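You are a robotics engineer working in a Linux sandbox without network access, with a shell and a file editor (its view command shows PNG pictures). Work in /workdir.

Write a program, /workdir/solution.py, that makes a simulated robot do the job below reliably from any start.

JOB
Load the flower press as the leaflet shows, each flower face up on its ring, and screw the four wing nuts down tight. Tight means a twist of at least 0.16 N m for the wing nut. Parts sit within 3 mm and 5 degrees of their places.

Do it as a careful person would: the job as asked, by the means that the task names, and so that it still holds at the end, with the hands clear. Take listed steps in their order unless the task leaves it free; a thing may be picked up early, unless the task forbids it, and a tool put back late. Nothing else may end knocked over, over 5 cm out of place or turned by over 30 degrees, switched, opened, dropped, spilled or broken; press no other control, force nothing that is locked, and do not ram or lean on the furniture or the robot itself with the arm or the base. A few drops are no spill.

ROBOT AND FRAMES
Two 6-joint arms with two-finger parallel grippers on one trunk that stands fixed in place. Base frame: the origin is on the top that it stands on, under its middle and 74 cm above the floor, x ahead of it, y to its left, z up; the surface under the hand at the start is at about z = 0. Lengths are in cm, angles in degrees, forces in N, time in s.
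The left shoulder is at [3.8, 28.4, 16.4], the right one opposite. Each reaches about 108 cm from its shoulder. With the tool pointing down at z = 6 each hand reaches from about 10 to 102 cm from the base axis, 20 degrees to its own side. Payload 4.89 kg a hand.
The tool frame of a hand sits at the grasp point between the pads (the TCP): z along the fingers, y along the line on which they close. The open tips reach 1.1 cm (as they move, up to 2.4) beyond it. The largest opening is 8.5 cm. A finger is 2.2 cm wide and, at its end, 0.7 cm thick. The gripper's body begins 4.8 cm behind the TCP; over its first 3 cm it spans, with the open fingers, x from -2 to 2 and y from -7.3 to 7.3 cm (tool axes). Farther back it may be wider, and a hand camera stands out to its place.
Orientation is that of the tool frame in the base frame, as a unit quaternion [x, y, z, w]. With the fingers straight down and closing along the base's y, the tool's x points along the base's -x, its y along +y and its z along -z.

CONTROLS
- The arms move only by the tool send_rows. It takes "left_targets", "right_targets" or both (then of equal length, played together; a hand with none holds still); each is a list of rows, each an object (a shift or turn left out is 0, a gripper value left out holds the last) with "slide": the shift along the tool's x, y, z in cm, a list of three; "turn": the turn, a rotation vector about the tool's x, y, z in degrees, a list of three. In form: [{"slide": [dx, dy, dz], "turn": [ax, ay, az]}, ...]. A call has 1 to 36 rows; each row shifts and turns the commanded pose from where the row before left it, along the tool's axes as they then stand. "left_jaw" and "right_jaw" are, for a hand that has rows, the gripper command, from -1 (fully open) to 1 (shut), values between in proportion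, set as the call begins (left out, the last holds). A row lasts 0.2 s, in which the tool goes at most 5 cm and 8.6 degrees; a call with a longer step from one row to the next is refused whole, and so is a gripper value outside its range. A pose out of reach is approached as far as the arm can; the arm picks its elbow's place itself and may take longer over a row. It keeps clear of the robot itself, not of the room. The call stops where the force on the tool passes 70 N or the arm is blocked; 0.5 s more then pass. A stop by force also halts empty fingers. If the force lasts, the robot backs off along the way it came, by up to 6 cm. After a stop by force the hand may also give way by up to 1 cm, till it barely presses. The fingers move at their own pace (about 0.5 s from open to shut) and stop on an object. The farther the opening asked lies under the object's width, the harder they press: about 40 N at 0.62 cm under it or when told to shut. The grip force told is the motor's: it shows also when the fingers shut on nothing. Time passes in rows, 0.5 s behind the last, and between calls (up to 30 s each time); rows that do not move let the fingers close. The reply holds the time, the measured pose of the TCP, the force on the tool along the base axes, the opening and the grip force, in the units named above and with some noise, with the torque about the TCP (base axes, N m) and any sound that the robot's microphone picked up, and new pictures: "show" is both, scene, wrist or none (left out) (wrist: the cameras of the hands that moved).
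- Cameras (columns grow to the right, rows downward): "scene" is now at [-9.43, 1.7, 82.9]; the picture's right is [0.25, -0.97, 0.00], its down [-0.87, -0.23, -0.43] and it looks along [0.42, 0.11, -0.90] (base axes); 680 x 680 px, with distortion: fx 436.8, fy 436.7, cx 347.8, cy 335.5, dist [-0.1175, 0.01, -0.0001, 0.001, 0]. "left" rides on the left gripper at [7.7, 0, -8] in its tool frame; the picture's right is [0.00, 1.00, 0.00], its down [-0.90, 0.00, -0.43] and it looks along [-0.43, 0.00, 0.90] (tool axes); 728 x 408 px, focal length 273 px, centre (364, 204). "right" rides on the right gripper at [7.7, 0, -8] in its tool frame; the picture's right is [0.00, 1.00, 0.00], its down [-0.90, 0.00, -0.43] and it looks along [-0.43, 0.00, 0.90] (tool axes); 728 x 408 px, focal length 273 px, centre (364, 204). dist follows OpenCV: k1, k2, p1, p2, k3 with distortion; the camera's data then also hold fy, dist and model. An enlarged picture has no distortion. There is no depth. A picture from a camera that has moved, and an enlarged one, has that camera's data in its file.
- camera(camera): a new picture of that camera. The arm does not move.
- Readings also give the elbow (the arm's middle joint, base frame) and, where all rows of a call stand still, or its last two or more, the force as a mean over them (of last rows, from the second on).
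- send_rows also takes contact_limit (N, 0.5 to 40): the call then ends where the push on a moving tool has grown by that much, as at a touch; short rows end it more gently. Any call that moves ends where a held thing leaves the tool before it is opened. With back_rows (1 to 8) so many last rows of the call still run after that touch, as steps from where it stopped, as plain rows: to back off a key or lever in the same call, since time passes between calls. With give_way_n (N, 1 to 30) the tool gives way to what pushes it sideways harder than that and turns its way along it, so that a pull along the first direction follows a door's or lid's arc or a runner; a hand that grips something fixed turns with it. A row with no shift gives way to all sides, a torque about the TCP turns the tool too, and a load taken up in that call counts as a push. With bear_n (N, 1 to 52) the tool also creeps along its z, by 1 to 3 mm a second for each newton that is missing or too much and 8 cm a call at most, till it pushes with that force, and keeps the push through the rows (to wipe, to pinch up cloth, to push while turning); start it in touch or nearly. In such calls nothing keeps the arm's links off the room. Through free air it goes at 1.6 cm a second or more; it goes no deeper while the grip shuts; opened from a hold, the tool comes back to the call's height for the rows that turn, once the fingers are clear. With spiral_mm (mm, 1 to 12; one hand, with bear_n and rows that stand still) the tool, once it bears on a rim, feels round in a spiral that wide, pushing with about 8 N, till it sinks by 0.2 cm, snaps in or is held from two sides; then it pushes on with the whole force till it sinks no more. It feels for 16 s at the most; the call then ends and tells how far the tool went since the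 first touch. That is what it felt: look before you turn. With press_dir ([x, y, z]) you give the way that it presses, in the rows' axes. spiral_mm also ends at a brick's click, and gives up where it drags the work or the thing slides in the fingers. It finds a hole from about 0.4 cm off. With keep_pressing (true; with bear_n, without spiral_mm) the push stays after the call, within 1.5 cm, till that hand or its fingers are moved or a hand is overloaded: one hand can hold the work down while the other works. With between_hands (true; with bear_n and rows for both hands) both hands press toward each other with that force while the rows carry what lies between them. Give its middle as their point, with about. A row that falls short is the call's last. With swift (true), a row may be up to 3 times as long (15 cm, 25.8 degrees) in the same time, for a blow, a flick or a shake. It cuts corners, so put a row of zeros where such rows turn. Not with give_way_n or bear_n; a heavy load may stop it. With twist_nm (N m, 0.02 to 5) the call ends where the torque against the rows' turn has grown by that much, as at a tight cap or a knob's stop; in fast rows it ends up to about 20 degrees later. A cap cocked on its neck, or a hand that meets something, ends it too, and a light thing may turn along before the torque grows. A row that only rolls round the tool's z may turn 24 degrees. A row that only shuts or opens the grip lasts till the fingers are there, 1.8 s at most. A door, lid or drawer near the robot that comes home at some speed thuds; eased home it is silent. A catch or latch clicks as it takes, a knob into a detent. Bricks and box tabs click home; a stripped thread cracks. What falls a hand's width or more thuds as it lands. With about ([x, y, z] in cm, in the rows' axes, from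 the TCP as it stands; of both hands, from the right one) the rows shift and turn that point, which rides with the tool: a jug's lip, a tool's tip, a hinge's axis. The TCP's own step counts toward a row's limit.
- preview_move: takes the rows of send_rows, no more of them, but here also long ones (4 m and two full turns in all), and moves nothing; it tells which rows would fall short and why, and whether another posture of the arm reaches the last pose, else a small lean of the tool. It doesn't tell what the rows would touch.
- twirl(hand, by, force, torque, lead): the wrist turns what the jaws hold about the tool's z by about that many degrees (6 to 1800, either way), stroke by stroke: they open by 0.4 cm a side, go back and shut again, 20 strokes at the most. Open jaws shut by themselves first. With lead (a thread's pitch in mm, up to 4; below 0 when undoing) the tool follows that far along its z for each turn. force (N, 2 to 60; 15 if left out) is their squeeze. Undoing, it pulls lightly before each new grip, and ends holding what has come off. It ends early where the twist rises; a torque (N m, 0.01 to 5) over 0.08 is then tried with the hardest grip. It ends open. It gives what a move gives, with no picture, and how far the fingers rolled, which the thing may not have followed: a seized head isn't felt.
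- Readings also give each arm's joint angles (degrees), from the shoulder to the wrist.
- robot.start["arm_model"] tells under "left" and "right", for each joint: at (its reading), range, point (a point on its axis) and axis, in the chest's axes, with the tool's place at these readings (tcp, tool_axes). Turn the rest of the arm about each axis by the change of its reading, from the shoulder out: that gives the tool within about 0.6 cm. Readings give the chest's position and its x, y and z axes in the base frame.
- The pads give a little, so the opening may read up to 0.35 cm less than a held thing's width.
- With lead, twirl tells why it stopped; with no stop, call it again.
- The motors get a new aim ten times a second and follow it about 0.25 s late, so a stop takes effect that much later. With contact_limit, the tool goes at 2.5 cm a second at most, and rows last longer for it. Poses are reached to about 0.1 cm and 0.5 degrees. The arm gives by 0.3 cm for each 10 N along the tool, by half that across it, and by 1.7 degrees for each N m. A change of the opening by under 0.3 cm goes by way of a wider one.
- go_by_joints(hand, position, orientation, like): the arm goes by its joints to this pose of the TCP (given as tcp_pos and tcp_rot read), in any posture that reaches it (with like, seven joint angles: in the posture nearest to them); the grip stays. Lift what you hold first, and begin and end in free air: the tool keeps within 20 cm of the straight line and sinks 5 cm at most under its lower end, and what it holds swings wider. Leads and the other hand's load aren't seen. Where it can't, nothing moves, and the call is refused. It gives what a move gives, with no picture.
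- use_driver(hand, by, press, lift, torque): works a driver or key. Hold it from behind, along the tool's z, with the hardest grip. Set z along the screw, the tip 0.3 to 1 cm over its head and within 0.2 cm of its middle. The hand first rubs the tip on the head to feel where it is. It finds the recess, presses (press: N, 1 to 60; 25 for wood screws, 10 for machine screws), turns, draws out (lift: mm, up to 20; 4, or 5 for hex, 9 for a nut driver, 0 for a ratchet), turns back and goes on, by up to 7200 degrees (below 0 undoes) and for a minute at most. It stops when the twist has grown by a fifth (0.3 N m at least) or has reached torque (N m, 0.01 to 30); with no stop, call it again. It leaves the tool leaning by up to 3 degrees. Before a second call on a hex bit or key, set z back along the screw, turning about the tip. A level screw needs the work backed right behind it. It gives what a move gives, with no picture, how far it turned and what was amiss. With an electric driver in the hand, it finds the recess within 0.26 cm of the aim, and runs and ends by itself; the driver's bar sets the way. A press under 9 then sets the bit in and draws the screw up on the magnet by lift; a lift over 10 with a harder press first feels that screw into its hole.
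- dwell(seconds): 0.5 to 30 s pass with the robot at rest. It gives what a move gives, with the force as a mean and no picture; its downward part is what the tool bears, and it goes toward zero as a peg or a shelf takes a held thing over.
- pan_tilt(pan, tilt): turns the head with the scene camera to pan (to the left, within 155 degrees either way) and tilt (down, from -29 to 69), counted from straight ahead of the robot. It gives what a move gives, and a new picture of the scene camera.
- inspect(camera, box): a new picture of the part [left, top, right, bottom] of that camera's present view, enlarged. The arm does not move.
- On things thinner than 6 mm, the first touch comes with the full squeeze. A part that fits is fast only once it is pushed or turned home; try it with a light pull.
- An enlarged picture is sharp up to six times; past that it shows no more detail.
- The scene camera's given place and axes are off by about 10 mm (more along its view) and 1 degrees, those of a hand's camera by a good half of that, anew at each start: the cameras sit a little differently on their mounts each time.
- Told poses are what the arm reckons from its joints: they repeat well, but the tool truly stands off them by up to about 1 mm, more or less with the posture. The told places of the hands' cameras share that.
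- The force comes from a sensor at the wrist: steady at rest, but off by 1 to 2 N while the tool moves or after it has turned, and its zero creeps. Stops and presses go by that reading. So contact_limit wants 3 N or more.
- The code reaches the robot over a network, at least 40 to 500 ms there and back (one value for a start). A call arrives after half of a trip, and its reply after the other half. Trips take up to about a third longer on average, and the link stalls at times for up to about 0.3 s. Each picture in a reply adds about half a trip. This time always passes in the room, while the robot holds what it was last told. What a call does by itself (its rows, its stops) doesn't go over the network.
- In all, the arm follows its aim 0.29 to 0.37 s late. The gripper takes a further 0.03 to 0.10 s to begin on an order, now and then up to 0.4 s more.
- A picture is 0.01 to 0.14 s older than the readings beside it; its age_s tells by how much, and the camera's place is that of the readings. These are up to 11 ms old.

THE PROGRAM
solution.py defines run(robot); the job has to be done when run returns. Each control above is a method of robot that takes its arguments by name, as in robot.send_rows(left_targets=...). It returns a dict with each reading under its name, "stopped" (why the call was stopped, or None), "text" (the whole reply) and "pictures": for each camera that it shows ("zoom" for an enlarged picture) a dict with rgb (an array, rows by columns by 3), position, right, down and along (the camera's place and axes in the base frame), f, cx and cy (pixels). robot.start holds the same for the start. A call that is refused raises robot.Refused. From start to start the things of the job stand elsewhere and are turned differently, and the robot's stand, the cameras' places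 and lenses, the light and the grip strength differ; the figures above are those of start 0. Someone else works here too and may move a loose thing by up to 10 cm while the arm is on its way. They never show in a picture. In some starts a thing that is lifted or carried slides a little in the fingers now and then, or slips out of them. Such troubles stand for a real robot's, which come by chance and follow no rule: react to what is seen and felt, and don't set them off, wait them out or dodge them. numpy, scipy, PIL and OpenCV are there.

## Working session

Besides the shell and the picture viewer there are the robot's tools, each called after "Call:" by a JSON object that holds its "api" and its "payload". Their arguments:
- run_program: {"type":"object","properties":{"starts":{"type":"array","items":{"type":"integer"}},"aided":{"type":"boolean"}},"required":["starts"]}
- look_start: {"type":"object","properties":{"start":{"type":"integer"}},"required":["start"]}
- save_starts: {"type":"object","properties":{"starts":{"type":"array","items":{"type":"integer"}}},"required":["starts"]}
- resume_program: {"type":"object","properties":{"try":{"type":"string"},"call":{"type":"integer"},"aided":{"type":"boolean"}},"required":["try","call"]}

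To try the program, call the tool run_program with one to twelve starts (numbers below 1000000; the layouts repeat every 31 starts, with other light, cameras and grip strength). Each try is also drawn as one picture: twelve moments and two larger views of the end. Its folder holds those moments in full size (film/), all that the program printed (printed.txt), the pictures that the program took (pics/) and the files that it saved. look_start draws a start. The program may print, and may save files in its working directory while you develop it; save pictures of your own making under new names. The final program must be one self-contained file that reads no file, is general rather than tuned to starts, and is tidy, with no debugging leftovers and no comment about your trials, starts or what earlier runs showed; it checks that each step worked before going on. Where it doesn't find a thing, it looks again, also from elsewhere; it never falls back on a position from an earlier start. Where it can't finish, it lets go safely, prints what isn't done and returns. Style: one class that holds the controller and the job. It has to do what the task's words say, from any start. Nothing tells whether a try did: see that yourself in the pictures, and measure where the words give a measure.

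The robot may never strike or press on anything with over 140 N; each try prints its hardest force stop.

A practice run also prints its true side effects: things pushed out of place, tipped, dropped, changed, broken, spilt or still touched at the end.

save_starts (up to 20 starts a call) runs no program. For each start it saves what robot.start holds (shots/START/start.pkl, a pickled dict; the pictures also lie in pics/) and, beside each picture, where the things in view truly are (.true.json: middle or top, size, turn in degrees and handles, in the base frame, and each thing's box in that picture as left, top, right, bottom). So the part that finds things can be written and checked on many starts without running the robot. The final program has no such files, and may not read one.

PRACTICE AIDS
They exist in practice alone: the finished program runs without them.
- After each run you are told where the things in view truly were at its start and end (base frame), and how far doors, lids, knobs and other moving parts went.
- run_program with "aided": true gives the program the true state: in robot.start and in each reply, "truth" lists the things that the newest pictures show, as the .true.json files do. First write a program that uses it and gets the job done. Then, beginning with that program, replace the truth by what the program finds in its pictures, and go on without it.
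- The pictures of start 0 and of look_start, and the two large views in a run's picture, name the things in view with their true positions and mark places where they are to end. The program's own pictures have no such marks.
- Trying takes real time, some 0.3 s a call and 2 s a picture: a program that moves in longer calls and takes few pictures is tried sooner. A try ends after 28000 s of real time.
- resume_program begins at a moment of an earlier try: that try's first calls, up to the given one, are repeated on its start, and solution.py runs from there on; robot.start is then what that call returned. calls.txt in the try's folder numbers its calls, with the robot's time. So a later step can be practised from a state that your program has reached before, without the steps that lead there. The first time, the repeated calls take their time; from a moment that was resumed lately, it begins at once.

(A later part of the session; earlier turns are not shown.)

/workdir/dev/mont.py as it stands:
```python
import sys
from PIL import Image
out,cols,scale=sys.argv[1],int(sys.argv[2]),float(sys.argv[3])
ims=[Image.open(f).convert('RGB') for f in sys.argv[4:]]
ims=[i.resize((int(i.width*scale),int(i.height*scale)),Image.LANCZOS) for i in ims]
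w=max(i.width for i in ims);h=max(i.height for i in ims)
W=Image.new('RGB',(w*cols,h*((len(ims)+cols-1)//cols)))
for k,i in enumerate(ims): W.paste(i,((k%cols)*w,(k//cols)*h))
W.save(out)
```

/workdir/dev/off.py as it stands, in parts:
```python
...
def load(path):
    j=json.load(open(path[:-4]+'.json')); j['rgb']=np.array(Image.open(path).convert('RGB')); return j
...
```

```bash
cd /workdir; ls runs/066_start18/pics | tail -8; ls runs/066_start19/pics | tail -30 | grep png; grep -E "SETBACK|pick nut|sight nut|locate nut" runs/066_start19/log.txt | cut -c1-150 | head -40; echo; grep -E "SETBACK|pick nut|sight nut|locate nut" runs/066_start21/log.txt | cut -c1-150 | head -30; cat dev/pm.py dev/bench.py
```

```text
122_zoom.json
122_zoom.png
131_zoom.json
131_zoom.png
135_zoom.json
135_zoom.png
141_zoom.json
141_zoom.png
591_right.png
595_zoom.png
599_zoom.png
607_right.png
611_zoom.png
617_zoom.png
624_left.png
628_zoom.png
635_zoom.png
642_right.png
646_zoom.png
652_zoom.png
660_left.png
664_zoom.png
670_zoom.png
[642s #501] pick nut right [ 17.42 -14.04   1.  ] nut 8.912 0 1.5 0
[646s #504] sight nut 0.974 [ 17.49 -14.28   1.  ] -176.651
[648s #507] sight nut 0.994 [ 17.48 -14.23   1.  ] -174.006
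[648s #507] locate nut [ 17.49 -14.28   1.  ] miss 0.059
[679s #534] pick nut right [ 43.72 -29.99   1.  ] nut 307.91 0 1.5 0
[685s #537] sight nut 0.315 [ 43.78 -30.88   1.  ] -171.738
[685s #537] sight nut 0.315 [ 43.78 -30.88   1.  ] -171.738
[685s #537] sight nut 0.294 [ 43.78 -30.87   1.8 ] -170.752
[685s #537] SETBACK a nut is not where it was
[698s #549] pick nut right [ 44.15 -31.06   1.  ] nut 13.037 0 1.5 0
[704s #552] sight nut 0.376 [ 44.36 -30.71   1.  ] -170.672
[704s #552] sight nut 0.376 [ 44.36 -30.71   1.  ] -170.672
[704s #552] sight nut 0.238 [ 44.38 -30.74   1.8 ] -171.282
[704s #552] SETBACK a nut is not where it was
[722s #566] pick nut left [ 44.22 -31.04   1.  ] nut -169.544 0 1.5 0
[729s #569] sight nut 0.303 [ 44.29 -30.81   1.  ] -171.779
[729s #569] sight nut 0.303 [ 44.29 -30.81   1.  ] -171.779
[729s #569] sight nut 0.234 [ 44.27 -30.83   1.8 ] -171.372
[729s #569] SETBACK a nut is not where it was
[750s #583] pick nut right [ 44.07 -31.06   1.  ] nut 8.876 0 0.5 0
[754s #586] sight nut 0.383 [ 44.34 -30.72   1.  ] -170.304
[754s #586] sight nut 0.383 [ 44.34 -30.72   1.  ] -170.304
[754s #586] sight nut 0.261 [ 44.38 -30.76   1.8 ] -171.575
[754s #586] SETBACK a nut is not where it was
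[774s #600] pick nut left [ 44.26 -31.06   1.  ] nut -170.23 0 0.5 0
[781s #603] sight nut 0.329 [ 44.29 -30.78   1.  ] -170.936
[781s #603] sight nut 0.329 [ 44.29 -30.78   1.  ] -170.936
[781s #603] sight nut 0.251 [ 44.26 -30.82   1.8 ] -171.932
[781s #603] SETBACK a nut is not where it was
[804s #617] pick nut right [ 44.02 -31.06   1.  ] nut 32.517 0 1.5 0
[808s #620] sight nut 0.317 [ 44.33 -30.69   1.  ] -170.816
[808s #620] sight nut 0.317 [ 44.33 -30.69   1.  ] -170.816
[808s #620] sight nut 0.221 [ 44.33 -30.71   1.8 ] -171.715

[572s #496] pick nut right [ 54.94 -30.03   1.  ] nut 113.293 0 1.5 0
[577s #499] sight nut 0.929 [ 55.18 -30.58   1.  ] 125.213
[579s #502] sight nut 0.897 [ 55.16 -30.59   1.  ] 120.423
[579s #502] locate nut [ 55.18 -30.58   0.99] miss 0.024
[618s #532] pick nut left [ 25.03 -29.06   1.  ] nut 79.52 0 0.418 90
[624s #535] sight nut 0.382 [ 25.04 -28.82   1.  ] 87.661
[624s #535] sight nut 0.382 [ 25.04 -28.82   1.  ] 87.661
[624s #535] sight nut 0.346 [ 25.02 -28.79   1.8 ] 91.031
[624s #535] SETBACK a nut is not where it was
[642s #549] pick nut left [ 25.1  -28.74   1.  ] nut 264.838 0 1.5 145
[646s #552] sight nut 0.265 [ 25.03 -28.83   1.  ] 89.125
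[646s #552] sight nut 0.265 [ 25.03 -28.83   1.  ] 89.125
[646s #552] sight nut 0.279 [ 25.04 -28.8    1.8 ] 89.365
[646s #552] SETBACK a nut is not where it was
[658s #564] pick nut left [ 25.09 -28.66   1.  ] nut 268.856 0 0.5 145
[663s #567] sight nut 0.388 [ 25.03 -28.83   1.  ] 89.107
[663s #567] sight nut 0.388 [ 25.03 -28.83   1.  ] 89.107
[663s #567] sight nut 0.322 [ 25.03 -28.79   1.8 ] 89.22
[663s #567] SETBACK a nut is not where it was
[675s #579] pick nut left [ 25.13 -28.71   1.  ] nut 89.92 0 0.477 145
[682s #582] sight nut 0.299 [ 25.05 -28.82   1.  ] 87.29
[682s #582] sight nut 0.299 [ 25.05 -28.82   1.  ] 87.29
[682s #582] sight nut 0.302 [ 25.04 -28.78   1.8 ] 87.544
[682s #582] SETBACK a nut is not where it was
[701s #596] pick nut right [ 25.09 -28.66   1.  ] nut 60.905 -20 1.5 0
[714s #600] sight nut 0.28 [ 25.07 -29.27   1.  ] 81.881
[714s #600] sight nut 0.28 [ 25.07 -29.27   1.  ] 81.881
[714s #600] sight nut 0.284 [ 25.12 -29.16   1.8 ] 85.379
[714s #600] SETBACK a nut is not where it was
[723s #612] pick nut right [ 25.11 -28.78   1.  ] nut 87.046 -20 1.5 0
# pm.py cols scale run:call ...
import sys,subprocess
exec(open('/workdir/dev/off.py').read())
fs=[pic('runs/'+a.split(':')[0],int(c)) for a in sys.argv[3:] for c in a.split(':')[1].split(',')]
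print(fs); subprocess.run(['python3','dev/mont.py','/tmp/m.png',*sys.argv[1:3],*fs])
exec(open('/workdir/dev/off.py').read())
KIND={'blotter pad':'pad','daisy head':'daisy','gerbera head':'gerbera','press top board':'board','washer':'washer','wing nut':'nut'}
def scene(n):
    s=FlowerPress(Fake(n)); view=s.whole['scene']
    b=s.find_bases(view)
    base=s.on_level(b[0],BASE_TOP,view) if b else None
    if base is None:
        return None
    base=s.flat(base[:3,3],s.wrap(s.yaw_of(base),90))
    s.stack,s.bolts=s.note('stack',base),s.note('bolts',base)
    s.press={'left':base,'right':base,'scene':base}
    for p in s.find_pots(view): s.note('pot',p)
    for p in s.find_leaflets(view):
        s.note('leaflet',p); s.note('wall',s.flat(s.apply(p,(LEAFLET_LENGTH,0,0))))
    for t in things(n):
        k=KIND.get(t['name'])
        if k:
            z={'pad':3.2,'daisy':2.3,'gerbera':2.3,'board':3.7,'washer':2.0}.get(k) or t['foot_top_z'][0]+1
            s.note(k,s.flat((*t['centre'][:2],z),t['yaw']))
            if k=='washer': s.rail=0
    parked(s)
    s.in_reach=lambda h,p:True
    def travel(h,g,o=None): put(s,h,g)
    s.travel=travel
    return s
def why(self,hand,poses,opening,ignore):
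    other=OTHER[hand]; posture=self.inverse(other,self.parking(other))
    others=np.vstack(self.spheres(other,posture,8.5))
    feet=np.array([(*arm.points[0][:2], z, 6.5) for arm in self.arms.values() for z in range(1, 18, 4)])
    mast = np.vstack([np.linspace((0, 0, 10, 2.2), (-14, 0, 80, 2.2), 24), (0, 0, 1, 5.5), (0, 0, 9, 5), (-7, 0, 10, 3)])
    mast[:, :3] = self.apply(self.flat(ORIGIN, self.now["head pan, tilt"][0]), mast[:, :3])
    names=[t.kind for t in self.things if not any(t is o for o in ignore) for _ in BOXES[t.kind]]+['table']
    into,halves=self.boxes(ignore); best=(99,'')
    for i,pose in enumerate(poses):
        j=self.inverse(hand,pose)
        if j is None: return (-99,f'ik@{i}')
        upper,arm,tool=self.spheres(hand,j,opening); moving=np.vstack([arm,tool])
        c=[(self.sphere_gap(np.vstack([upper,moving]),others)-1.5,'other'),(self.sphere_gap(np.vstack([upper,moving]),mast)-1.5,'mast'),(self.sphere_gap(arm[-12:],np.vstack([feet,upper]))-.5,'wrist-self'),(self.sphere_gap(tool,np.vstack([feet,upper]))-1.8,'tool-self')]
        out=np.abs(moving[:, :3] @ into[:, :3, :3].transpose(0, 2, 1) + into[:, None, :3, 3]) - halves[:, None]
        d=np.linalg.norm(np.maximum(out, 0), axis=2) + np.minimum(out.max(axis=2), 0)-moving[:,3]
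        b,k=np.unravel_index(d.argmin(),d.shape); c.append((d.min(),f'{names[b]}/{k-len(arm)}'))
        m=min(c); best=min(best,(round(float(m[0]),1),m[1]+f'@{i}/{len(poses)}'))
    return best
```

```bash
cd /workdir; cat src/35_find.py; sed -n 1,400p src/30_vision.py
```

```text
    # ------------------------------------------------------------- finders

    def find_rings(self, chart, where):
        """Rough poses of the ring patterns of pads in a part of a chart."""
        lines = cv2.GaussianBlur(self.dark_lines(chart), (0, 0), 1.0)

        def score(x, y):
            rings = np.abs(np.hypot(np.abs(x) - RING_OFFSET, np.abs(y) - RING_OFFSET) - RING_RADIUS) < 0.15
            return (self.cover(lines, rings) - self.cover(lines, np.hypot(x, y) < 6)) * where

        return self.best_turns(chart, score, 6, range(0, 90, 6), 0.08, 9)

    def find_pads(self, view, height=BLOCK_TOP + PAD_THICK):
        """Poses of the upper faces of pads that lie near that height."""
        chart = self.table_chart(view, height)
        poses = self.find_rings(chart, self.band(chart, chart.blue, 0, 6.5) > 0.55)
        fits = [self.fit([view], "pad", pose, FLOATING) for pose in poses]
        return [pose for pose, share in fits if share > 0.55]

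    def find_boards(self, view, height=BLOCK_TOP + BOARD_THICK):
        chart = self.table_chart(view, height)
        lines = self.dark_lines(chart)
        ring = self.band(chart, lines, BOARD_RING_RADIUS - 0.2, BOARD_RING_RADIUS + 0.2)
        score = (ring - self.band(chart, lines, 4.7, 6)) * (self.band(chart, chart.wood, 4.7, 7.5) > 0.6)
        fits = []
        for cell in self.peaks(chart, score, 0.12, 9):
            near = self.chart(view, self.flat(chart.places[cell]), 11.5, 0.16)
            x, y = self.grid(near, 11.5)
            turns = np.radians(np.arange(0, 90, 2))
            inside = [near.wood[np.maximum(np.abs(x * np.cos(a) + y * np.sin(a)),
                                           np.abs(y * np.cos(a) - x * np.sin(a))) < BOARD_HALF].mean() for a in turns]
            pose = self.flat(chart.places[cell], np.degrees(turns[np.argmax(inside)]))
            fits.append(self.fit([view], "board", pose, FLOATING))
        return [pose for pose, share in fits if share > 0.5]

    def find_bases(self, view):
        chart = self.table_chart(view, BASE_TOP)
        plain = self.band(chart, self.dark_lines(chart), 0, 4.5) < 0.03

        def score(x, y):
            size = np.maximum(np.abs(x), np.abs(y))
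            return plain * (self.cover(chart.wood, size < BASE_HALF - 0.3)
                            + self.cover(chart.green, (size > BASE_HALF + 0.5) & (size < BASE_HALF + 1.5)) / 2)

        poses = self.best_turns(chart, score, 13.5, range(-45, 45, 4), 1.1, 12)
        fits = [self.fit([view], "base", pose, FLOATING, (1.0, 0.6, 0.4, 0.3)) for pose in poses]
        return [pose for pose, share in fits if share > 0.4]

    @staticmethod
    def paper(chart):
        """Mask of the leaflet with its drawings, and of the wall."""
        bright = chart.grey & (chart.light > np.median(chart.light[chart.green]) + 0.1 if chart.green.any() else True)
        labels, _ = ndimage.label(ndimage.binary_closing(bright, iterations=int(0.35 / chart.cell)))
        large = np.bincount(labels.ravel()) * chart.cell ** 2 > 80
        large[0] = False
        rest, _ = ndimage.label(~large[labels] & chart.seen)
        table = np.bincount(rest.ravel(), chart.green.ravel()) * chart.cell ** 2 > 15
        table[0] = False
        return ~table[rest] & chart.seen

    def find_daisies(self, view, height=FLOWER_TOP):
        chart = self.table_chart(view, height)
        score = np.minimum(self.band(chart, chart.yellow, 0, 0.4), self.band(chart, chart.grey, 0.85, 1.4))
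        score -= self.band(chart, chart.grey, 2.3, 3.0)
        return [self.flat(chart.places[cell]) for cell in self.peaks(chart, score, 0.45, 3)]

    def find_gerberas(self, view, height=FLOWER_TOP):
        chart = self.table_chart(view, height)
        score = self.band(chart, chart.pink, 1.0, 2.3) - self.band(chart, chart.pink, 3.0, 3.6)
        return [self.flat(chart.places[cell]) for cell in self.peaks(chart, score, 0.6, 4)]

    def find_washers(self, view, height=WASHER_TOP):
        chart = self.table_chart(view, height)
        ground = chart.green | chart.wood | chart.brown | chart.blue
        score = (np.minimum(self.band(chart, chart.grey, 0.6, 1.0), self.band(chart, ground, 1.6, 2.1))
                 - self.band(chart, chart.yellow, 0, 0.5))
        ring = self.band(chart, chart.light, 0.6, 1.0)
        score *= self.band(chart, chart.light ** 2, 0.6, 1.0) - ring ** 2 < 0.15 ** 2
        fits = [self.refine(view, "washer", self.flat(chart.places[cell])) for cell in self.peaks(chart, score, 0.65, 2.2)]
        return [pose for pose, share in fits if share > 0.6]

    def find_nuts(self, view, height=BOSS_HEIGHT):
        chart = self.table_chart(view, height)
        yellow = chart.yellow & (self.band(chart, chart.grey, 0, 1.5) < 0.45)
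        labels, count = ndimage.label(ndimage.binary_dilation(yellow, iterations=2))
        poses = []
        for label in range(1, count + 1):
            blob = yellow & (labels == label)
            places = chart.places[blob]
            if 1.0 < len(places) * chart.cell ** 2 < 9 and chart.brass[blob].mean() > 0.15:
                wings = np.linalg.eigh(np.cov(places[:, :2].T))[1][:, 1]
                poses.append(self.flat(places.mean(axis=0), np.degrees(np.arctan2(wings[1], wings[0]))))
        return poses

    def find_flat_ring(self, view, pose, inner, outer, within):
        """The middle of a flat metal ring or disc near a pose, and how well it shows."""
        cell = 0.015
        chart = self.chart(view, pose, within + outer + 0.1, cell)
        blur = max(1.2, 0.7 * self.gap(view.pose, pose)[0] / view.f / cell)
        slopes = ndimage.gaussian_gradient_magnitude(np.log(chart.rgb + 20), blur, axes=(0, 1))
        edges = np.minimum(slopes.max(axis=2) * blur / 0.03, 1)
        rims = np.mean([self.band(chart, edges, radius - cell, radius + cell) for radius in (inner, outer) if radius], axis=0)
        score = rims - self.band(chart, edges, inner and inner + 0.07, outer - 0.07)
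        score *= np.linalg.norm(chart.places - pose[:3, 3], axis=2) < within
        best = np.unravel_index(score.argmax(), score.shape)
        return self.frame(chart.places[best], pose[:3, :3]), score[best]

    @staticmethod
    def table_top(chart):
        """Mask of the green table with all that stands on it."""
        labels, _ = ndimage.label(chart.green)
        large = np.bincount(labels.ravel()) * chart.cell ** 2 > 60
        large[0] = False
        hull = np.zeros(labels.shape, np.uint8)
        if large.any():
            cv2.fillConvexPoly(hull, cv2.convexHull(np.argwhere(large[labels])[:, ::-1].astype(np.int32)), 1)
        return hull > 0

    def find_pots(self, view):
        chart = self.table_chart(view, POT_TOP)
        score = self.band(chart, chart.brown, 0, POT_RADIUS)
        return [self.flat(chart.places[cell]) for cell in self.peaks(chart, score, 0.85, 3 * POT_RADIUS)]

    def find_leaflets(self, view):
        """Poses of the leaflet's face, from the middle of its foot line."""
        chart = self.table_chart(view, 0)
        paper = self.paper(chart)

        def score(x, y):
            behind, within = (x > 0) & (x < 2), np.abs(y) < LEAFLET_HALF
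            ends = behind & ~within & (np.abs(y) < LEAFLET_HALF + 4)
            return (self.cover(paper, behind & within) + self.cover(chart.green, ends) / 2
                    + self.cover(chart.green | chart.wood | chart.brown, (x > -2) & (x <= 0) & within))

        feet = self.best_turns(chart, score, LEAFLET_HALF + 4, range(-24, 25, 2), 1.8, 200)
        return [self.nudged(foot, (0, 0, 0, 0, -LEAFLET_SLOPE, 0)) for foot in feet]

    # ------------------------------------------------------------ pictures

    @staticmethod
    def colours(rgb):
        """Lightness, redness and blueness, all as logarithms."""
        logs = np.log(rgb + 3)
        return logs.mean(axis=-1), logs[..., 0] - logs[..., 1], logs[..., 2] - logs[..., 1]

    def balance_colours(self, camera, picture):
        """Takes a camera's colour cast from the green table top."""
        light, red, blue = self.colours(cv2.GaussianBlur(picture["rgb"].astype(np.float32), (0, 0), 1.0))
        green = (red < -0.08) & (blue < 0.1) & (blue - red < 0.25) & (light > 3.6)
        if green.mean() > 0.05:
            self.gains[camera] = np.exp([TABLE_COLOUR[0] - np.median(red[green]), 0,
                                         TABLE_COLOUR[1] - np.median(blue[green])])

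    def told_pose(self, picture):
        axes = np.array([picture["right"], picture["down"], picture["along"]]).T
        return self.frame(picture["position"], Rotation.from_matrix(axes).as_matrix())

    def view(self, camera, picture):
        """A picture in balanced colours, with its camera's corrected pose."""
        rgb = cv2.GaussianBlur((picture["rgb"] * self.gains[camera]).astype(np.float32), (0, 0), 0.6)
        told = self.shifted(self.told_pose(picture), -self.offsets[camera])
        return SimpleNamespace(camera=camera, rgb=rgb, told=told, pose=told @ self.corrections[camera],
                               f=picture["f"], centre=np.array([picture["cx"], picture["cy"]]) - 0.5,
                               lens=picture.get("dist", (0, 0))[:2])

    def look(self, camera):
        self.whole[camera] = self.view(camera, self.call("camera", camera=camera)["pictures"][camera])
        return self.whole[camera]

    def zoom(self, camera, middle, radius):
        """An enlarged picture of what lies within radius of a point."""
        whole = self.whole[camera]
        whole.pose = (whole.told if camera == "scene" else self.pose(camera) @ self.mounts[camera]) @ self.corrections[camera]
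        size = np.array(whole.rgb.shape[1::-1])
        depth = self.apply(np.linalg.inv(whole.pose), middle)[2]
        half = size / size[1] * np.clip(whole.f * radius / depth, size[1] / 12, size[1] / 2)
        centre = np.clip(self.project(whole, middle), half, size - half)
        box = [int(round(value)) for value in (*(centre - half), *(centre + half))]
        return self.view(camera, self.call("inspect", camera=camera, box=box)["pictures"]["zoom"])

    def project(self, view, points):
        local = self.apply(np.linalg.inv(view.pose), points)
        plane = local[..., :2] / np.maximum(local[..., 2:], 1e-3)
        square = np.minimum((plane ** 2).sum(axis=-1, keepdims=True), 2.5)
        return view.f * plane * (1 + view.lens[0] * square + view.lens[1] * square ** 2) + view.centre

    def sample(self, view, points):
        """The colours at a 2-D array of places; nan outside the picture."""
        pixels = np.clip(self.project(view, points), -9, 9999).astype(np.float32)
        return cv2.remap(view.rgb, pixels[..., 0], pixels[..., 1], cv2.INTER_LINEAR,
                         borderMode=cv2.BORDER_CONSTANT, borderValue=(np.nan,) * 3)

    def chart(self, view, pose, half, cell):
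        """The picture laid out on the xy plane of pose, with a mask for each colour."""
        steps = np.arange(-round(half / cell), round(half / cell) + 1) * cell
        local = np.stack([*np.meshgrid(steps, steps, indexing="ij"), np.zeros((len(steps),) * 2)], axis=-1)
        places = self.apply(pose, local)
        rgb = self.sample(view, places)
        light, red, blue = self.colours(rgb)
        return SimpleNamespace(
            pose=pose, cell=cell, places=places, seen=np.isfinite(light), light=np.nan_to_num(light, nan=4.5),
            rgb=np.nan_to_num(rgb, nan=90),
            green=(red < -0.1) & (blue < -0.03) & (blue > -0.45) & (blue - red < 0.22),
            blue=(red < -0.1) & ((blue - red >= 0.22) | (light > 5.35)),
            wood=(red > 0.1) & (red < 0.38) & (blue < -0.2) & (blue > -0.58),
            brown=(red >= 0.3) & (blue < -0.12) & (blue > -0.7),
            yellow=(blue <= -0.58) & (red < 0.4),
            brass=blue < -0.75,
            pink=(red > 0.65) & (blue > 0.1),
            grey=(np.abs(red) < 0.11) & (blue > -0.17) & (blue < 0.13))

    def table_chart(self, view, height):
        """A coarse chart of what a picture shows of the level at that height."""
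        axis, camera = view.pose[:3, 2], view.pose[:3, 3]
        middle = camera + axis * (camera[2] - height) / max(-axis[2], 0.5)
        return self.chart(view, self.flat((*middle[:2], height)), min(1.3 * camera[2], 62), 0.16)

    @staticmethod
    def grid(chart, half):
        steps = np.arange(-round(half / chart.cell), round(half / chart.cell) + 1) * chart.cell
        return np.meshgrid(steps, steps, indexing="ij")

    @staticmethod
    def cover(mask, shape):
        """For each cell, the mean of mask under a shape centred there."""
        return cv2.filter2D(mask.astype(np.float32), -1, shape.astype(np.float32) / shape.sum(),
                            borderType=cv2.BORDER_CONSTANT)

    def band(self, chart, mask, inner, outer):
        radius = np.hypot(*self.grid(chart, outer))
        return self.cover(mask, (radius >= inner) & (radius <= outer))

    @staticmethod
    def peaks(chart, score, least, apart):
        """Cells of the best scores, no two nearer than apart."""
        score, found = score.copy(), []
        while score.max() > least and len(found) < 10:
            cell = np.unravel_index(score.argmax(), score.shape)
            found.append(cell)
            score[np.linalg.norm(chart.places - chart.places[cell], axis=2) < apart] = -np.inf
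        return found

    def best_turns(self, chart, score_at, half, turns, least, apart):
        """Poses where score_at(x, y), given a turned grid, is best."""
        x, y = self.grid(chart, half)
        scores = np.array([score_at(x * np.cos(a) + y * np.sin(a), y * np.cos(a) - x * np.sin(a))
                           for a in np.radians(turns)])
        return [self.frame(chart.places[cell], chart.pose[:3, :3] @ self.spin(UP, turns[scores[:, *cell].argmax()]))
                for cell in self.peaks(chart, scores.max(axis=0), least, apart)]

    @staticmethod
    def dark_lines(chart):
        size = int(0.4 / chart.cell) * 2 + 1
        closed = cv2.morphologyEx(chart.light, cv2.MORPH_CLOSE, np.ones((size, size), np.uint8))
        return np.clip((closed - chart.light - 0.04) / 0.12, 0, 1)

    # ------------------------------------------------------- model fitting

    @staticmethod
    def circles(centres, radius, mix, depth=None, count=36):
        """Model curve: a dark line, or with depth the rim of a part that thick (of a hole, if radius < 0).

        mix weighs red, green and blue so that the sum rises from the part to what lies behind it.
        """
        angles = np.linspace(0, 2 * np.pi, count, endpoint=False)
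        normals = np.c_[np.cos(angles), np.sin(angles), np.zeros(count)]
        points = np.vstack([np.asarray(centre, float) + radius * normals for centre in centres])
        return SimpleNamespace(points=points, normals=np.tile(normals, (len(centres), 1)), mix=mix, depth=depth)

    def square(self, half, mix, depth):
        side = np.c_[np.full(20, half), np.linspace(0.8 - half, half - 0.8, 20), np.full(20, -BEVEL)]
        turns = [self.spin(UP, 90 * k).T for k in range(4)]
        return SimpleNamespace(points=np.vstack([side @ turn for turn in turns]), mix=mix, depth=depth,
                               normals=np.vstack([np.tile(turn[0], (20, 1)) for turn in turns]))

    def make_models(self):
        """Curves that each part shows, in the frame of the middle of its upper face."""
        corners = np.c_[CORNERS, np.zeros(4)]
        return {
            "pad": [self.circles(corners * RING_OFFSET, RING_RADIUS, LIGHTER),
                    self.circles([ORIGIN], MIDDLE_RING_RADIUS, LIGHTER)],
            "board": [self.circles([ORIGIN], BOARD_RING_RADIUS, LIGHTER, count=72),
                      self.square(BOARD_HALF, GREENER, BOARD_THICK - 2 * BEVEL)],
            "base": [self.square(BASE_HALF, GREENER, BASE_TOP - 2 * BEVEL)],
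            "daisy": [self.circles([ORIGIN], 0.54, (0, 0, 1), 0)],
            "gerbera": [self.circles([ORIGIN], 0.73, (1, -1, 0), 0)],
            **{name: [self.circles([ORIGIN], WASHER_RADIUS, mix, 0, 48), self.circles([ORIGIN], -WASHER_HOLE, mix, 0, 24)]
               for name, mix in (("washer", (0, 0, -1)), ("dark washer", (1, 0, -1)))},
        }

    def trace(self, view, model, pose, reach):
        """Searches across a model's curves; gives their points, normals and the rays to what was found."""
        steps = np.linspace(-reach, reach, 41)
        step, found = steps[1] - steps[0], [np.zeros((0, 3, 3))]
        camera = self.apply(np.linalg.inv(pose), view.pose[:3, 3])
        pixel = np.linalg.norm(camera) / view.f
        for curve in model:
            side_shows = ((camera - curve.points) * curve.normals).sum(axis=1) > 0
            points = curve.points - np.outer(side_shows, UP * (curve.depth or 0))
            profiles = self.sample(view, self.apply(
                pose, points[:, None] + steps[:, None] * curve.normals[:, None])) @ np.array(curve.mix, float)
            seen = np.isfinite(profiles).all(axis=1)
            if not seen.any():
                continue
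            order, blur = (2, max(0.05, pixel)) if curve.depth is None else (1, pixel)
            sigma = max(1.0, blur / step)
            response = ndimage.gaussian_filter1d(profiles[seen], sigma, axis=1, order=order, mode="nearest") * sigma ** order
            best = response[:, 1:-1].argmax(axis=1) + 1
            before, peak, after = (response[np.arange(len(best)), best + k] for k in (-1, 0, 1))
            offset = steps[best] + step * np.clip((before - after) / np.minimum(
                2 * (before - 2 * peak + after), -1e-9), -1, 1)
            points, normals = points[seen], curve.normals[seen]
            rays = self.apply(np.linalg.inv(view.pose) @ pose, points + offset[:, None] * normals)
            found.append(np.stack([points, normals, rays], axis=1)[peak > max(0.3 * np.percentile(peak, 70), 3.0)])
        return np.vstack(found).transpose(1, 0, 2)

    def misfit(self, traced, camera, pose):
        """How far each traced point lies off its curve, in cm."""
        points, normals, rays = traced
        local = np.linalg.inv(pose) @ camera
        rays = rays @ local[:3, :3].T
        hits = local[:3, 3] + rays * ((points[:, 2] - local[2, 3]) / rays[:, 2])[:, None]
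        return ((hits - points) * normals).sum(axis=1)

    def nudged(self, pose, change):
        """pose after a shift (cm) and a turn (degrees) along its own axes."""
        return pose @ self.frame(change[:3], cv2.Rodrigues(np.radians(change[3:6]))[0])

    def fit(self, views, name, pose, free=LEVEL, reaches=(0.7, 0.4, 0.2, 0.15)):
        """Fits a model's pose to pictures; also gives the share of its curves that was found there."""
        model, free = self.models[name], np.eye(6)[free]
        for reach in reaches:
            traces = [self.trace(view, model, pose, reach) for view in views]
            if sum(len(traced[0]) for traced in traces) < 12:
                return pose, 0.0

            def errors(change):
                moved = self.nudged(pose, change @ free)
                return np.concatenate([self.misfit(traced, view.pose, moved) for traced, view in zip(traces, views)])

            solved = least_squares(errors, np.zeros(len(free)), loss="cauchy", f_scale=reach / 6, max_nfev=25)
            pose = self.nudged(pose, solved.x @ free)
        total = len(views) * sum(len(curve.points) for curve in model)
        return pose, (np.abs(solved.fun) < reaches[-1] / 3).sum() / total
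```

```bash
cd /workdir; python3 dev/pm.py 3 0.6 066_start19:537,552,569 066_start21:535,552,600; cat dev/off.py
```

```text
['runs/066_start19/pics/584_zoom.png', 'runs/066_start19/pics/599_zoom.png', 'runs/066_start19/pics/617_zoom.png', 'runs/066_start21/pics/582_zoom.png', 'runs/066_start21/pics/599_zoom.png', 'runs/066_start21/pics/649_zoom.png']
import glob,json,pickle,numpy as np
src=''.join(open(f).read() for f in sorted(glob.glob('/workdir/src/[0-8]*.py')))
exec(compile(src,'sol','exec'))
class Fake:
    class Refused(Exception): pass
    def __init__(s,n): s.start=pickle.load(open(f'/workdir/shots/{n}/start.pkl','rb'))
def things(n):
    T={}
    for c in ['scene','left','right']:
        for t in json.load(open(f'/workdir/shots/{n}/pics/000_{c}.true.json'))['things']: T[(t['name'],tuple(t['centre']))]=t
    return list(T.values())
from PIL import Image
def load(path):
    j=json.load(open(path[:-4]+'.json')); j['rgb']=np.array(Image.open(path).convert('RGB')); return j
def replay(run):
    """FlowerPress on a finished run's start pictures."""
    n=int(run.rstrip('/').split('start')[-1]); f=Fake(n if n<16 else 0)
    f.start['pictures']={c:load(f'{run}/pics/000_{c}.png') for c in('scene','left','right')}
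    return FlowerPress(f)
np.set_printoptions(precision=2,suppress=True,linewidth=200)
FlowerPress.debug=lambda s,*a: print(*[round(float(x),3) if isinstance(x,(float,np.floating)) else x for x in a])
def from_ck(path):
    d=pickle.load(open(path,'rb')); f=Fake(0); st=d.pop('start'); [p.update(rgb=np.zeros(p['rgb'],np.uint8)) for p in st['pictures'].values() if isinstance(p['rgb'],tuple)]; f.start.update(st); s=FlowerPress(f); s.whole['scene'].told=d.pop('told',None); s.__dict__.update(d); return s

def put(s,h,pose,w=8.5):
    j=s.inverse(h,pose); a=np.zeros(7); a[s.arms[h].real]=j
    s.now[h+'_joint angles']=a; s.now[h+'_tcp_pos']=pose[:3,3]; s.now[h+'_tcp_rot']=Rotation.from_matrix(pose[:3,:3]).as_quat(); s.now[h+'_width']=w
def parked(s):
    for h in s.arms:
        put(s,h,s.parking(h))
def pic(run,call):
    calls=[int(l.split()[0][1:]) for l in open(f'{run}/text.txt') if l.split()[1] in('inspect','camera','pan_tilt')]
    fs=sorted((f for f in glob.glob(f'{run}/pics/*.png') if '/000_' not in f),key=lambda f:int(f.split('/')[-1].split('_')[0]))
    assert len(fs)==len(calls),(len(fs),len(calls))
    return fs[max(i for i,c in enumerate(calls) if c<=call)]
def pic(run,call):
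    calls=[int(l.split()[0][1:]) for l in open(f'{run}/text.txt') if l.split()[1] in('inspect','camera','pan_tilt')]
    fs=sorted((f for f in glob.glob(f'{run}/pics/*.png') if '/000_' not in f),key=lambda f:int(f.split('/')[-1].split('_')[0]))
    fs=fs[len(fs)-len(calls):]
    return fs[max(i for i,c in enumerate(calls) if c<=call)]
```

View /tmp/m.png

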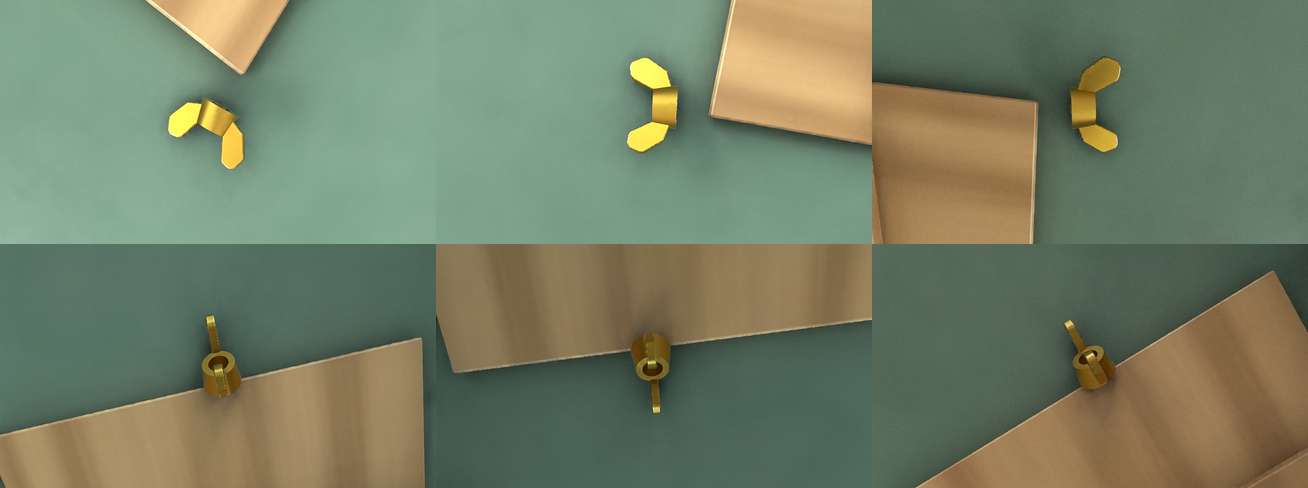

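Call:
{"api": "save_starts", "payload": {"starts": [16,17,18,19,20,21,22,23,24,25]}}

```text
shots/16: start.pkl, pics/000_scene.true.json, pics/000_right.true.json, pics/000_left.true.json
shots/17: start.pkl, pics/000_scene.true.json, pics/000_right.true.json, pics/000_left.true.json
shots/18: start.pkl, pics/000_scene.true.json, pics/000_right.true.json, pics/000_left.true.json
shots/19: start.pkl, pics/000_scene.true.json, pics/000_right.true.json, pics/000_left.true.json
shots/20: start.pkl, pics/000_scene.true.json, pics/000_right.true.json, pics/000_left.true.json
shots/21: start.pkl, pics/000_scene.true.json, pics/000_right.true.json, pics/000_left.true.json
shots/22: start.pkl, pics/000_scene.true.json, pics/000_right.true.json, pics/000_left.true.json
shots/23: start.pkl, pics/000_scene.true.json, pics/000_right.true.json, pics/000_left.true.json
shots/24: start.pkl, pics/000_scene.true.json, pics/000_right.true.json, pics/000_left.true.json
shots/25: start.pkl, pics/000_scene.true.json, pics/000_right.true.json, pics/000_left.true.json
```

```bash
cd /workdir; ls shots; python3 - <<'P'
import json,glob
def things(n):
    T={}
    for c in ['scene','left','right']:
        for t in json.load(open(f'/workdir/shots/{n}/pics/000_{c}.true.json'))['things']: T[(t['name'],tuple(t['centre']))]=t
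    return list(T.values())
for n in range(26):
    try: T=things(n)
    except Exception as e: print(n,'none'); continue
    print(n,[(t['centre'],t.get('tilt')) for t in T if t['name']=='wing nut'],[ (t['name'],t['tilt']) for t in T if t['name']!='wing nut' and abs(t.get('tilt',0))>3])
print([t for t in things(19) if t['name']=='wing nut'][-1])
print([t for t in things(21) if t['name']=='wing nut'])
P
for s in 22 23; do echo == $s; grep -vE "preview|brass|stroke" runs/066_start$s/log.txt | awk '/checkpoint s7/{f=1} f' | grep -v "^  " | cut -c1-170 | head -120; done | head -150
```

```text
0
1
10
11
12
13
14
15
16
17
18
19
2
20
21
22
23
24
25
3
4
5
6
7
8
9
0 [([43.5, -34.9, 1.0], 0), ([53.5, -26.6, 1.0], 0), ([10.9, -22.8, 1.0], 0)] []
1 [([34.1, -16.5, 1.0], 0)] []
2 [([41.1, -16.8, 1.0], 0), ([38.2, -37.1, 1.0], 0), ([30.4, -39.6, 1.0], 0)] []
3 [([46.1, -21.2, 1.0], 0), ([16.0, -9.0, 1.0], 0), ([32.0, -42.5, 1.0], 0)] []
4 [([19.6, -32.8, 1.0], 0), ([45.8, -23.7, 1.0], 0), ([5.2, -9.7, 1.0], 0)] []
5 [([42.4, -38.4, 1.8], 0), ([18.8, 0.4, 1.0], 0), ([11.2, -17.4, 1.0], 0)] []
6 [([47.7, -22.7, 1.0], 0), ([43.2, -32.1, 1.0], 0), ([51.6, -42.4, 1.0], 0)] []
7 [([39.2, -5.5, 1.0], 0), ([33.4, -29.9, 1.8], 0), ([46.4, -22.7, 1.0], 0)] []
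8 [([45.3, -21.7, 1.0], 0), ([51.7, -25.1, 1.0], 0), ([33.1, -9.6, 1.0], 0)] []
9 [([46.8, -37.0, 1.0], 0), ([34.4, -6.0, 1.0], 0), ([38.7, -19.4, 1.0], 0)] []
10 [([35.7, -16.0, 1.0], 0), ([20.8, -5.9, 1.0], 0), ([47.1, -42.0, 1.0], 0)] []
11 [([17.0, -29.2, 1.0], 0), ([20.7, -48.6, 1.0], 0), ([43.2, -48.6, 1.0], 0)] []
12 [([10.0, -7.2, 1.0], 0), ([7.1, -21.1, 1.0], 0), ([54.9, -40.0, 1.0], 0), ([45.4, -27.1, 1.0], 0)] []
13 [([50.1, -27.2, 1.0], 0), ([8.9, -5.5, 1.0], 0), ([37.7, -23.7, 1.0], 0)] []
14 [([45.3, -19.4, 1.0], 0), ([55.0, -30.7, 1.0], 0), ([47.4, -26.6, 1.0], 0)] []
15 [([43.7, -17.2, 1.0], 0), ([52.2, -30.5, 1.0], 0), ([28.5, -31.3, 1.8], 0)] []
16 [([47.5, -33.5, 1.0], 0), ([45.0, -22.8, 1.0], 0), ([10.3, -23.3, 1.0], 0)] []
17 [([20.7, -18.9, 1.0], 0), ([55.1, -28.8, 1.0], 0), ([53.8, -23.3, 1.0], 0)] []
18 [([47.1, -26.9, 1.0], 0), ([45.1, -21.5, 1.0], 0), ([12.5, -16.6, 1.0], 0)] []
19 [([17.5, -14.3, 1.0], 0), ([12.4, -26.2, 1.0], 0), ([44.1, -31.2, 0.7], 95)] []
20 [([12.7, -1.6, 1.0], 0), ([42.7, -14.9, 1.0], 0), ([45.7, -23.0, 1.0], 0)] []
21 [([7.7, -3.8, 1.0], 0), ([55.2, -30.6, 1.0], 0), ([13.7, -27.6, 1.0], 0)] []
22 [([30.7, -29.8, 1.8], 0), ([46.7, -24.9, 1.0], 0), ([29.2, -38.6, 1.0], 0)] []
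23 [([40.5, -19.4, 1.0], 0), ([32.8, -4.9, 1.0], 0), ([8.5, -19.4, 1.0], 0)] []
24 [([20.3, -27.9, 1.0], 0), ([8.8, -20.9, 1.0], 0), ([4.7, -13.3, 1.0], 0)] []
25 [([42.8, -24.5, 1.0], 0), ([9.7, -21.4, 1.0], 0), ([23.2, -24.6, 1.8], 0)] []
{'name': 'wing nut', 'centre': [44.1, -31.2, 0.7], 'size': [3.8, 1.7, 2.1], 'yaw': -170.0, 'tilt': 95, 'foot_top_z': [-0.7, 2.2], 'box': [365, 0, 380, 18]}
[{'name': 'wing nut', 'centre': [7.7, -3.8, 1.0], 'size': [3.8, 1.7, 2.1], 'yaw': -2.0, 'tilt': 0, 'foot_top_z': [0.0, 2.1]}, {'name': 'wing nut', 'centre': [55.2, -30.6, 1.0], 'size': [3.8, 1.7, 2.1], 'yaw': -55.0, 'tilt': 0, 'foot_top_z': [0.0, 2.1], 'box': [266, 148, 287, 165]}, {'name': 'wing nut', 'centre': [13.7, -27.6, 1.0], 'size': [3.8, 1.7, 2.1], 'yaw': 51.0, 'tilt': 0, 'foot_top_z': [0.0, 2.1]}]
== 22
[564s #469] checkpoint s7
[567s #473] bolts [np.float64(0.73), np.float64(0.73), np.float64(0.72), np.float64(0.7)]
[571s #476] pick washer right [ 40.05 -22.12   2.  ] washer -0.359 0 1.5 0
[575s #479] sight washer 0.986 [ 40.03 -22.19   2.  ] 0.0
[577s #482] sight washer 1.0 [ 40.03 -22.15   2.  ] 0.0
[577s #482] locate washer [ 40.03 -22.19   2.  ] miss 0.043
[586s #488] gripped right [40.04, -22.17, 3.53] F [0.8, -0.5, 0.7] T [0.07, 0.12, 0.0] w 2.36 3.0 
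[587s #490] in hand washer 0.75 [-0.48  0.01 -0.14 -0.16  5.13 -2.46]
[587s #490] held at [0.47 0.01 1.69] 0.457
[591s #494] tip 0.862 [0.   0.02 0.  ]
[595s #496] SETBACK the washer has slipped out
[604s #507] bolts [np.float64(0.71), np.float64(0.72), np.float64(0.72), np.float64(0.68)]
[604s #508] pick washer right [ 35.05 -22.09   2.  ] washer -0.359 0 1.5 0
[608s #511] sight washer 0.986 [ 35.09 -21.92   2.  ] 0.0
[610s #514] sight washer 1.0 [ 35.06 -21.9    2.  ] 0.0
[610s #514] locate washer [ 35.09 -21.92   1.95] miss 0.024
[620s #520] gripped right [35.1, -21.9, 3.46] F [-0.3, -0.4, -0.8] T [0.07, -0.06, -0.02] w 2.36 4.2 
[621s #522] in hand washer 0.875 [-0.01  0.02 -0.    0.95 -0.93  0.  ]
[621s #522] held at [-0.02  0.    1.5 ] -0.028
[626s #526] tip 0.862 [0.   0.02 0.  ]
[629s #529] in hand washer 0.986 [-0.06 -0.02  0.   -0.12  0.55  0.  ]
[629s #529] held at [0.   0.   1.48] 0.024
[635s #533] threaded washer 0.673
[640s #539] bolts [np.float64(0.01), np.float64(0.72), np.float64(0.71), np.float64(0.69)]
[640s #540] pick washer right [ 30.06 -22.07   2.  ] washer -0.359 0 1.5 0
[644s #543] sight washer 0.986 [ 30.07 -22.02   2.  ] 0.0
[646s #546] sight washer 1.0 [ 30.09 -22.     2.  ] 0.0
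[646s #546] locate washer [ 30.07 -22.02   2.03] miss 0.021
[655s #552] gripped right [30.03, -22.08, 3.61] F [-0.3, 0.3, -0.4] T [-0.04, -0.04, -0.02] w 2.4 23.4 
[657s #554] in hand washer 0.958 [ 0.   -0.07  0.    0.09  0.05 -0.  ]
[657s #554] held at [-0.07  0.01  1.57] -0.023
[661s #558] in hand washer 0.167 [ -0.21  -0.02  -0.12  25.62 -36.61   0.2 ]
[661s #558] SETBACK the right hand did not get to [27. 14. 19.]: stopped in row 13 (right hand): the held thing left the tool; the commanded pose is now the measured one
[661s #559] in hand washer 0.153 [ -0.17  -0.01  -0.07  26.18 -35.5    0.33]
[670s #570] bolts [np.float64(0.01), np.float64(0.73), np.float64(0.71), np.float64(0.68)]
[670s #570] stray washer [27.27 12.52  6.3 ]
[670s #571] pick washer right [27.27 12.52  6.3 ] washer 0 0 0.704 0
[674s #574] sight washer 1.0 [27.24 12.53  6.3 ] 0.0
[676s #577] sight washer 0.889 [27.17 12.53  6.3 ] 0.0
[676s #577] locate washer [27.24 12.53  6.18] miss 0.003
[686s #584] gripped right [27.22, 12.59, 8.42] F [0.1, -0.3, 0.6] T [0.06, 0.06, 0.0] w 2.4 2.3 
[688s #586] in hand washer 0.986 [ 0.01  0.05 -0.   -0.15 -0.48 -0.  ]
[688s #586] held at [-0.04  0.    2.23] -0.018
[691s #590] tip 0.895 [-0.03  0.03  0.  ]
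[694s #592] SETBACK the washer has slipped out
[703s #603] bolts [np.float64(0.01), np.float64(0.72), np.float64(0.72), np.float64(0.68)]
[703s #603] stray washer [25.14  9.36  6.3 ]
[703s #604] pick washer right [25.14  9.36  6.3 ] washer 60 0 1.351 0
[706s #607] sight washer 1.0 [25.07  9.37  6.3 ] 0.0
[707s #610] sight washer 1.0 [25.04  9.36  6.3 ] 0.0
[707s #610] locate washer [25.07  9.37  6.26] miss 0.016
[721s #621] gripped right [25.06, 9.36, 8.47] F [0.1, 0.4, -0.1] T [-0.04, 0.03, -0.02] w 2.28 3.4 
[723s #623] in hand washer 0.917 [-0.02 -0.02 -0.   -0.67 -0.18 -0.  ]
[723s #623] held at [-0.02  0.01  2.18] -0.002
[725s #627] tip 0.899 [-0.02  0.04  0.  ]
[729s #630] SETBACK the washer has slipped out
[738s #641] bolts [np.float64(0.01), np.float64(0.72), np.float64(0.71), np.float64(0.69)]
[738s #641] stray washer [26.64  5.96  6.3 ]
[738s #642] pick washer right [26.64  5.96  6.3 ] washer 150 0 1.325 0
[741s #645] sight washer 0.986 [26.57  6.01  6.3 ] 0.0
[743s #648] sight washer 1.0 [26.6   5.97  6.3 ] 0.0
[743s #648] locate washer [26.57  6.01  6.2 ] miss 0.016
[771s #667] gripped right [26.54, 6.06, 8.22] F [0.5, -1.2, 1.4] T [0.17, 0.05, -0.02] w 2.12 0.2 
[772s #669] in hand washer 0.222 [-0.09  0.26  0.03 -2.32 20.37 -1.58]
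[772s #669] SETBACK the washer did not come along
[772s #670] in hand washer 0.236 [  0.08   0.13   0.   -15.96  11.07   2.26]
[783s #681] bolts [np.float64(0.01), np.float64(0.72), np.float64(0.72), np.float64(0.69)]
[783s #681] stray washer [26.6   6.06  6.3 ]
[783s #682] pick washer right [26.6   6.06  6.3 ] washer 330 0 1.22 0
[788s #685] sight washer 1.0 [26.54  6.03  6.3 ] 0.0
[790s #688] sight washer 0.986 [26.5   6.09  6.3 ] 0.0
[790s #688] locate washer [26.54  6.02  6.18] miss 0.035
[818s #707] gripped right [26.54, 6.0, 8.27] F [-0.6, 0.2, 1.9] T [-0.04, -0.01, 0.01] w 2.08 0.0 
[820s #708] SETBACK the washer did not come along
[830s #719] bolts [np.float64(0.01), np.float64(0.71), np.float64(0.72), np.float64(0.69)]
[830s #719] stray washer [26.52  6.1   6.3 ]
[830s #720] pick washer right [26.52  6.1   6.3 ] washer 0 0 0.907 0
[834s #723] sight washer 1.0 [26.48  6.08  6.3 ] 0.0
[836s #726] sight washer 0.917 [26.42  6.08  6.3 ] 0.0
[836s #726] locate washer [26.48  6.08  6.2 ] miss 0.001
[865s #745] gripped right [26.48, 6.07, 8.14] F [-1.1, 0.4, 0.8] T [-0.04, -0.08, -0.03] w 2.08 0.5 
[866s #746] Traceback (most recent call last):
RuntimeError: the washer did not come along

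== 23
[499s #345] checkpoint s7
[501s #349] bolts [np.float64(0.72), np.float64(0.73), np.float64(0.72), np.float64(0.71)]
[501s #350] pick washer right [ 34.9  -21.91   2.  ] washer -0.058 0 1.5 0
[506s #353] sight washer 0.972 [ 35.04 -22.17   2.  ] 0.0
[508s #356] sight washer 1.0 [ 35.03 -22.19   2.  ] 0.0
[508s #356] locate washer [ 35.04 -22.18   1.97] miss 0.02
[519s #362] gripped right [35.04, -22.14, 3.46] F [-1.0, 0.1, -0.3] T [0.0, -0.13, -0.02] w 2.36 2.8 
[520s #364] in hand washer 0.944 [ 0.07  0.02 -0.   -0.06 -0.91  0.  ]
[520s #364] held at [-0.06  0.01  1.49] -0.058
[526s #368] tip 0.906 [-0.03  0.    0.  ]
[530s #371] in hand washer 0.958 [ 0.03  0.    0.   -0.02 -0.26 -0.  ]
[530s #371] held at [-0.07  0.    1.51] -0.011
[539s #377] threaded washer 0.757
[544s #383] bolts [np.float64(0.01), np.float64(0.73), np.float64(0.72), np.float64(0.7)]
[544s #384] pick washer right [ 29.92 -21.91   2.  ] washer -0.058 0 1.5 0
[549s #387] sight washer 0.972 [ 30.03 -22.19   2.  ] 0.0
[551s #390] sight washer 1.0 [ 30.03 -22.21   2.  ] 0.0
[551s #390] locate washer [ 30.03 -22.19   1.99] miss 0.018
[561s #396] gripped right [30.07, -22.19, 3.46] F [-0.2, -0.2, -0.2] T [0.02, -0.01, 0.0] w 2.36 2.8 
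[563s #398] in hand washer 1.0 [-0.02 -0.03 -0.    0.28 -0.04 -0.  ]
[563s #398] held at [0.05 0.01 1.48] 0.019
[568s #402] tip 0.955 [ 0.02 -0.01  0.  ]
[572s #405] in hand washer 0.847 [ 0.05  0.    0.   -0.93 -0.69  0.  ]
[572s #405] held at [0.02 0.01 1.52] -0.028
[578s #408] threaded washer 0.707
[583s #414] bolts [np.float64(0.01), np.float64(0.01), np.float64(0.72), np.float64(0.7)]
[583s #415] pick washer right [ 24.94 -21.91   2.  ] washer -0.058 0 1.5 0
[588s #418] sight washer 0.972 [ 25.05 -22.19   2.  ] 0.0
[590s #421] sight washer 1.0 [ 25.01 -22.2    2.  ] 0.0
[590s #421] locate washer [ 25.05 -22.2    1.92] miss 0.008
[600s #427] gripped right [25.05, -22.16, 3.44] F [0.5, 0.1, 0.3] T [-0.01, 0.06, 0.0] w 2.36 3.4 
[602s #429] in hand washer 1.0 [-0.01  0.02 -0.   -0.01 -0.43  0.  ]
[602s #429] held at [-0.    0.01  1.5 ] 0.004
[606s #433] tip 0.892 [ 0.02 -0.01  0.  ]
[610s #436] in hand washer 0.944 [ 0.01 -0.02 -0.    0.13 -0.02  0.  ]
[610s #436] held at [-0.    0.01  1.51] -0.002
[619s #442] threaded washer 0.726
[625s #448] bolts [np.float64(0.01), np.float64(0.01), np.float64(0.01), np.float64(0.7)]
[638s #452] pick washer left [ 19.96 -21.92   2.  ] washer -0.058 0 1.5 90
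[644s #455] sight washer 0.972 [ 19.98 -22.24   2.  ] 0.0
[646s #458] sight washer 1.0 [ 19.99 -22.24   2.  ] 0.0
[646s #458] locate washer [ 19.98 -22.24   2.01] miss 0.0
[655s #464] gripped left [19.99, -22.19, 3.53] F [0.1, -0.1, 0.0] T [0.02, 0.0, 0.02] w 2.36 2.9 
[657s #466] in hand washer 1.0 [-0.01  0.02 -0.    0.08  0.11  0.  ]
[657s #466] held at [ 0.03 -0.    1.5 ] 0.015
[661s #470] tip 0.922 [-0.02  0.    0.  ]
[665s #473] in hand washer 0.986 [ 0.02 -0.03  0.   -0.06 -0.03  0.  ]
[665s #473] held at [ 0.04 -0.    1.5 ] 0.004
[674s #479] threaded washer 0.74
[680s #485] bolts [np.float64(0.01), np.float64(0.0), np.float64(0.0), np.float64(0.01)]
[680s #485] checkpoint s8
[688s #492] pick nut left [32.53 -4.2   1.  ] nut 301.894 0 1.5 0
[691s #495] sight nut 0.871 [32.82 -4.91  1.  ] 125.656
[693s #498] SETBACK a nut is not where it was
[704s #510] pick nut left [ 40.48 -19.19   1.  ] nut 306.388 0 1.5 0
[709s #513] sight nut 0.918 [ 40.53 -19.41   1.  ] 130.227
[711s #516] sight nut 0.9 [ 40.51 -19.36   1.  ] 127.869
[711s #516] locate nut [ 40.53 -19.41   0.91] miss 0.012
[719s #521] gripped left [40.53, -19.42, 2.58] F [-0.7, 1.5, 3.2] T [0.0, 0.02, -0.01] w 1.56 20.2 
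[721s #523] in hand nut 0.866 [-0.03  0.03  0.   -0.    0.   -0.  ]
[721s #523] held at [ 0.01 -0.01  1.67] 0.009
[725s #527] tip 0.861 [0. 0. 0.]
[728s #530] in hand nut 0.859 [-0.04  0.02 -0.    0.    0.   -0.  ]
[728s #530] held at [-0.01 -0.01  1.69] -0.023
```

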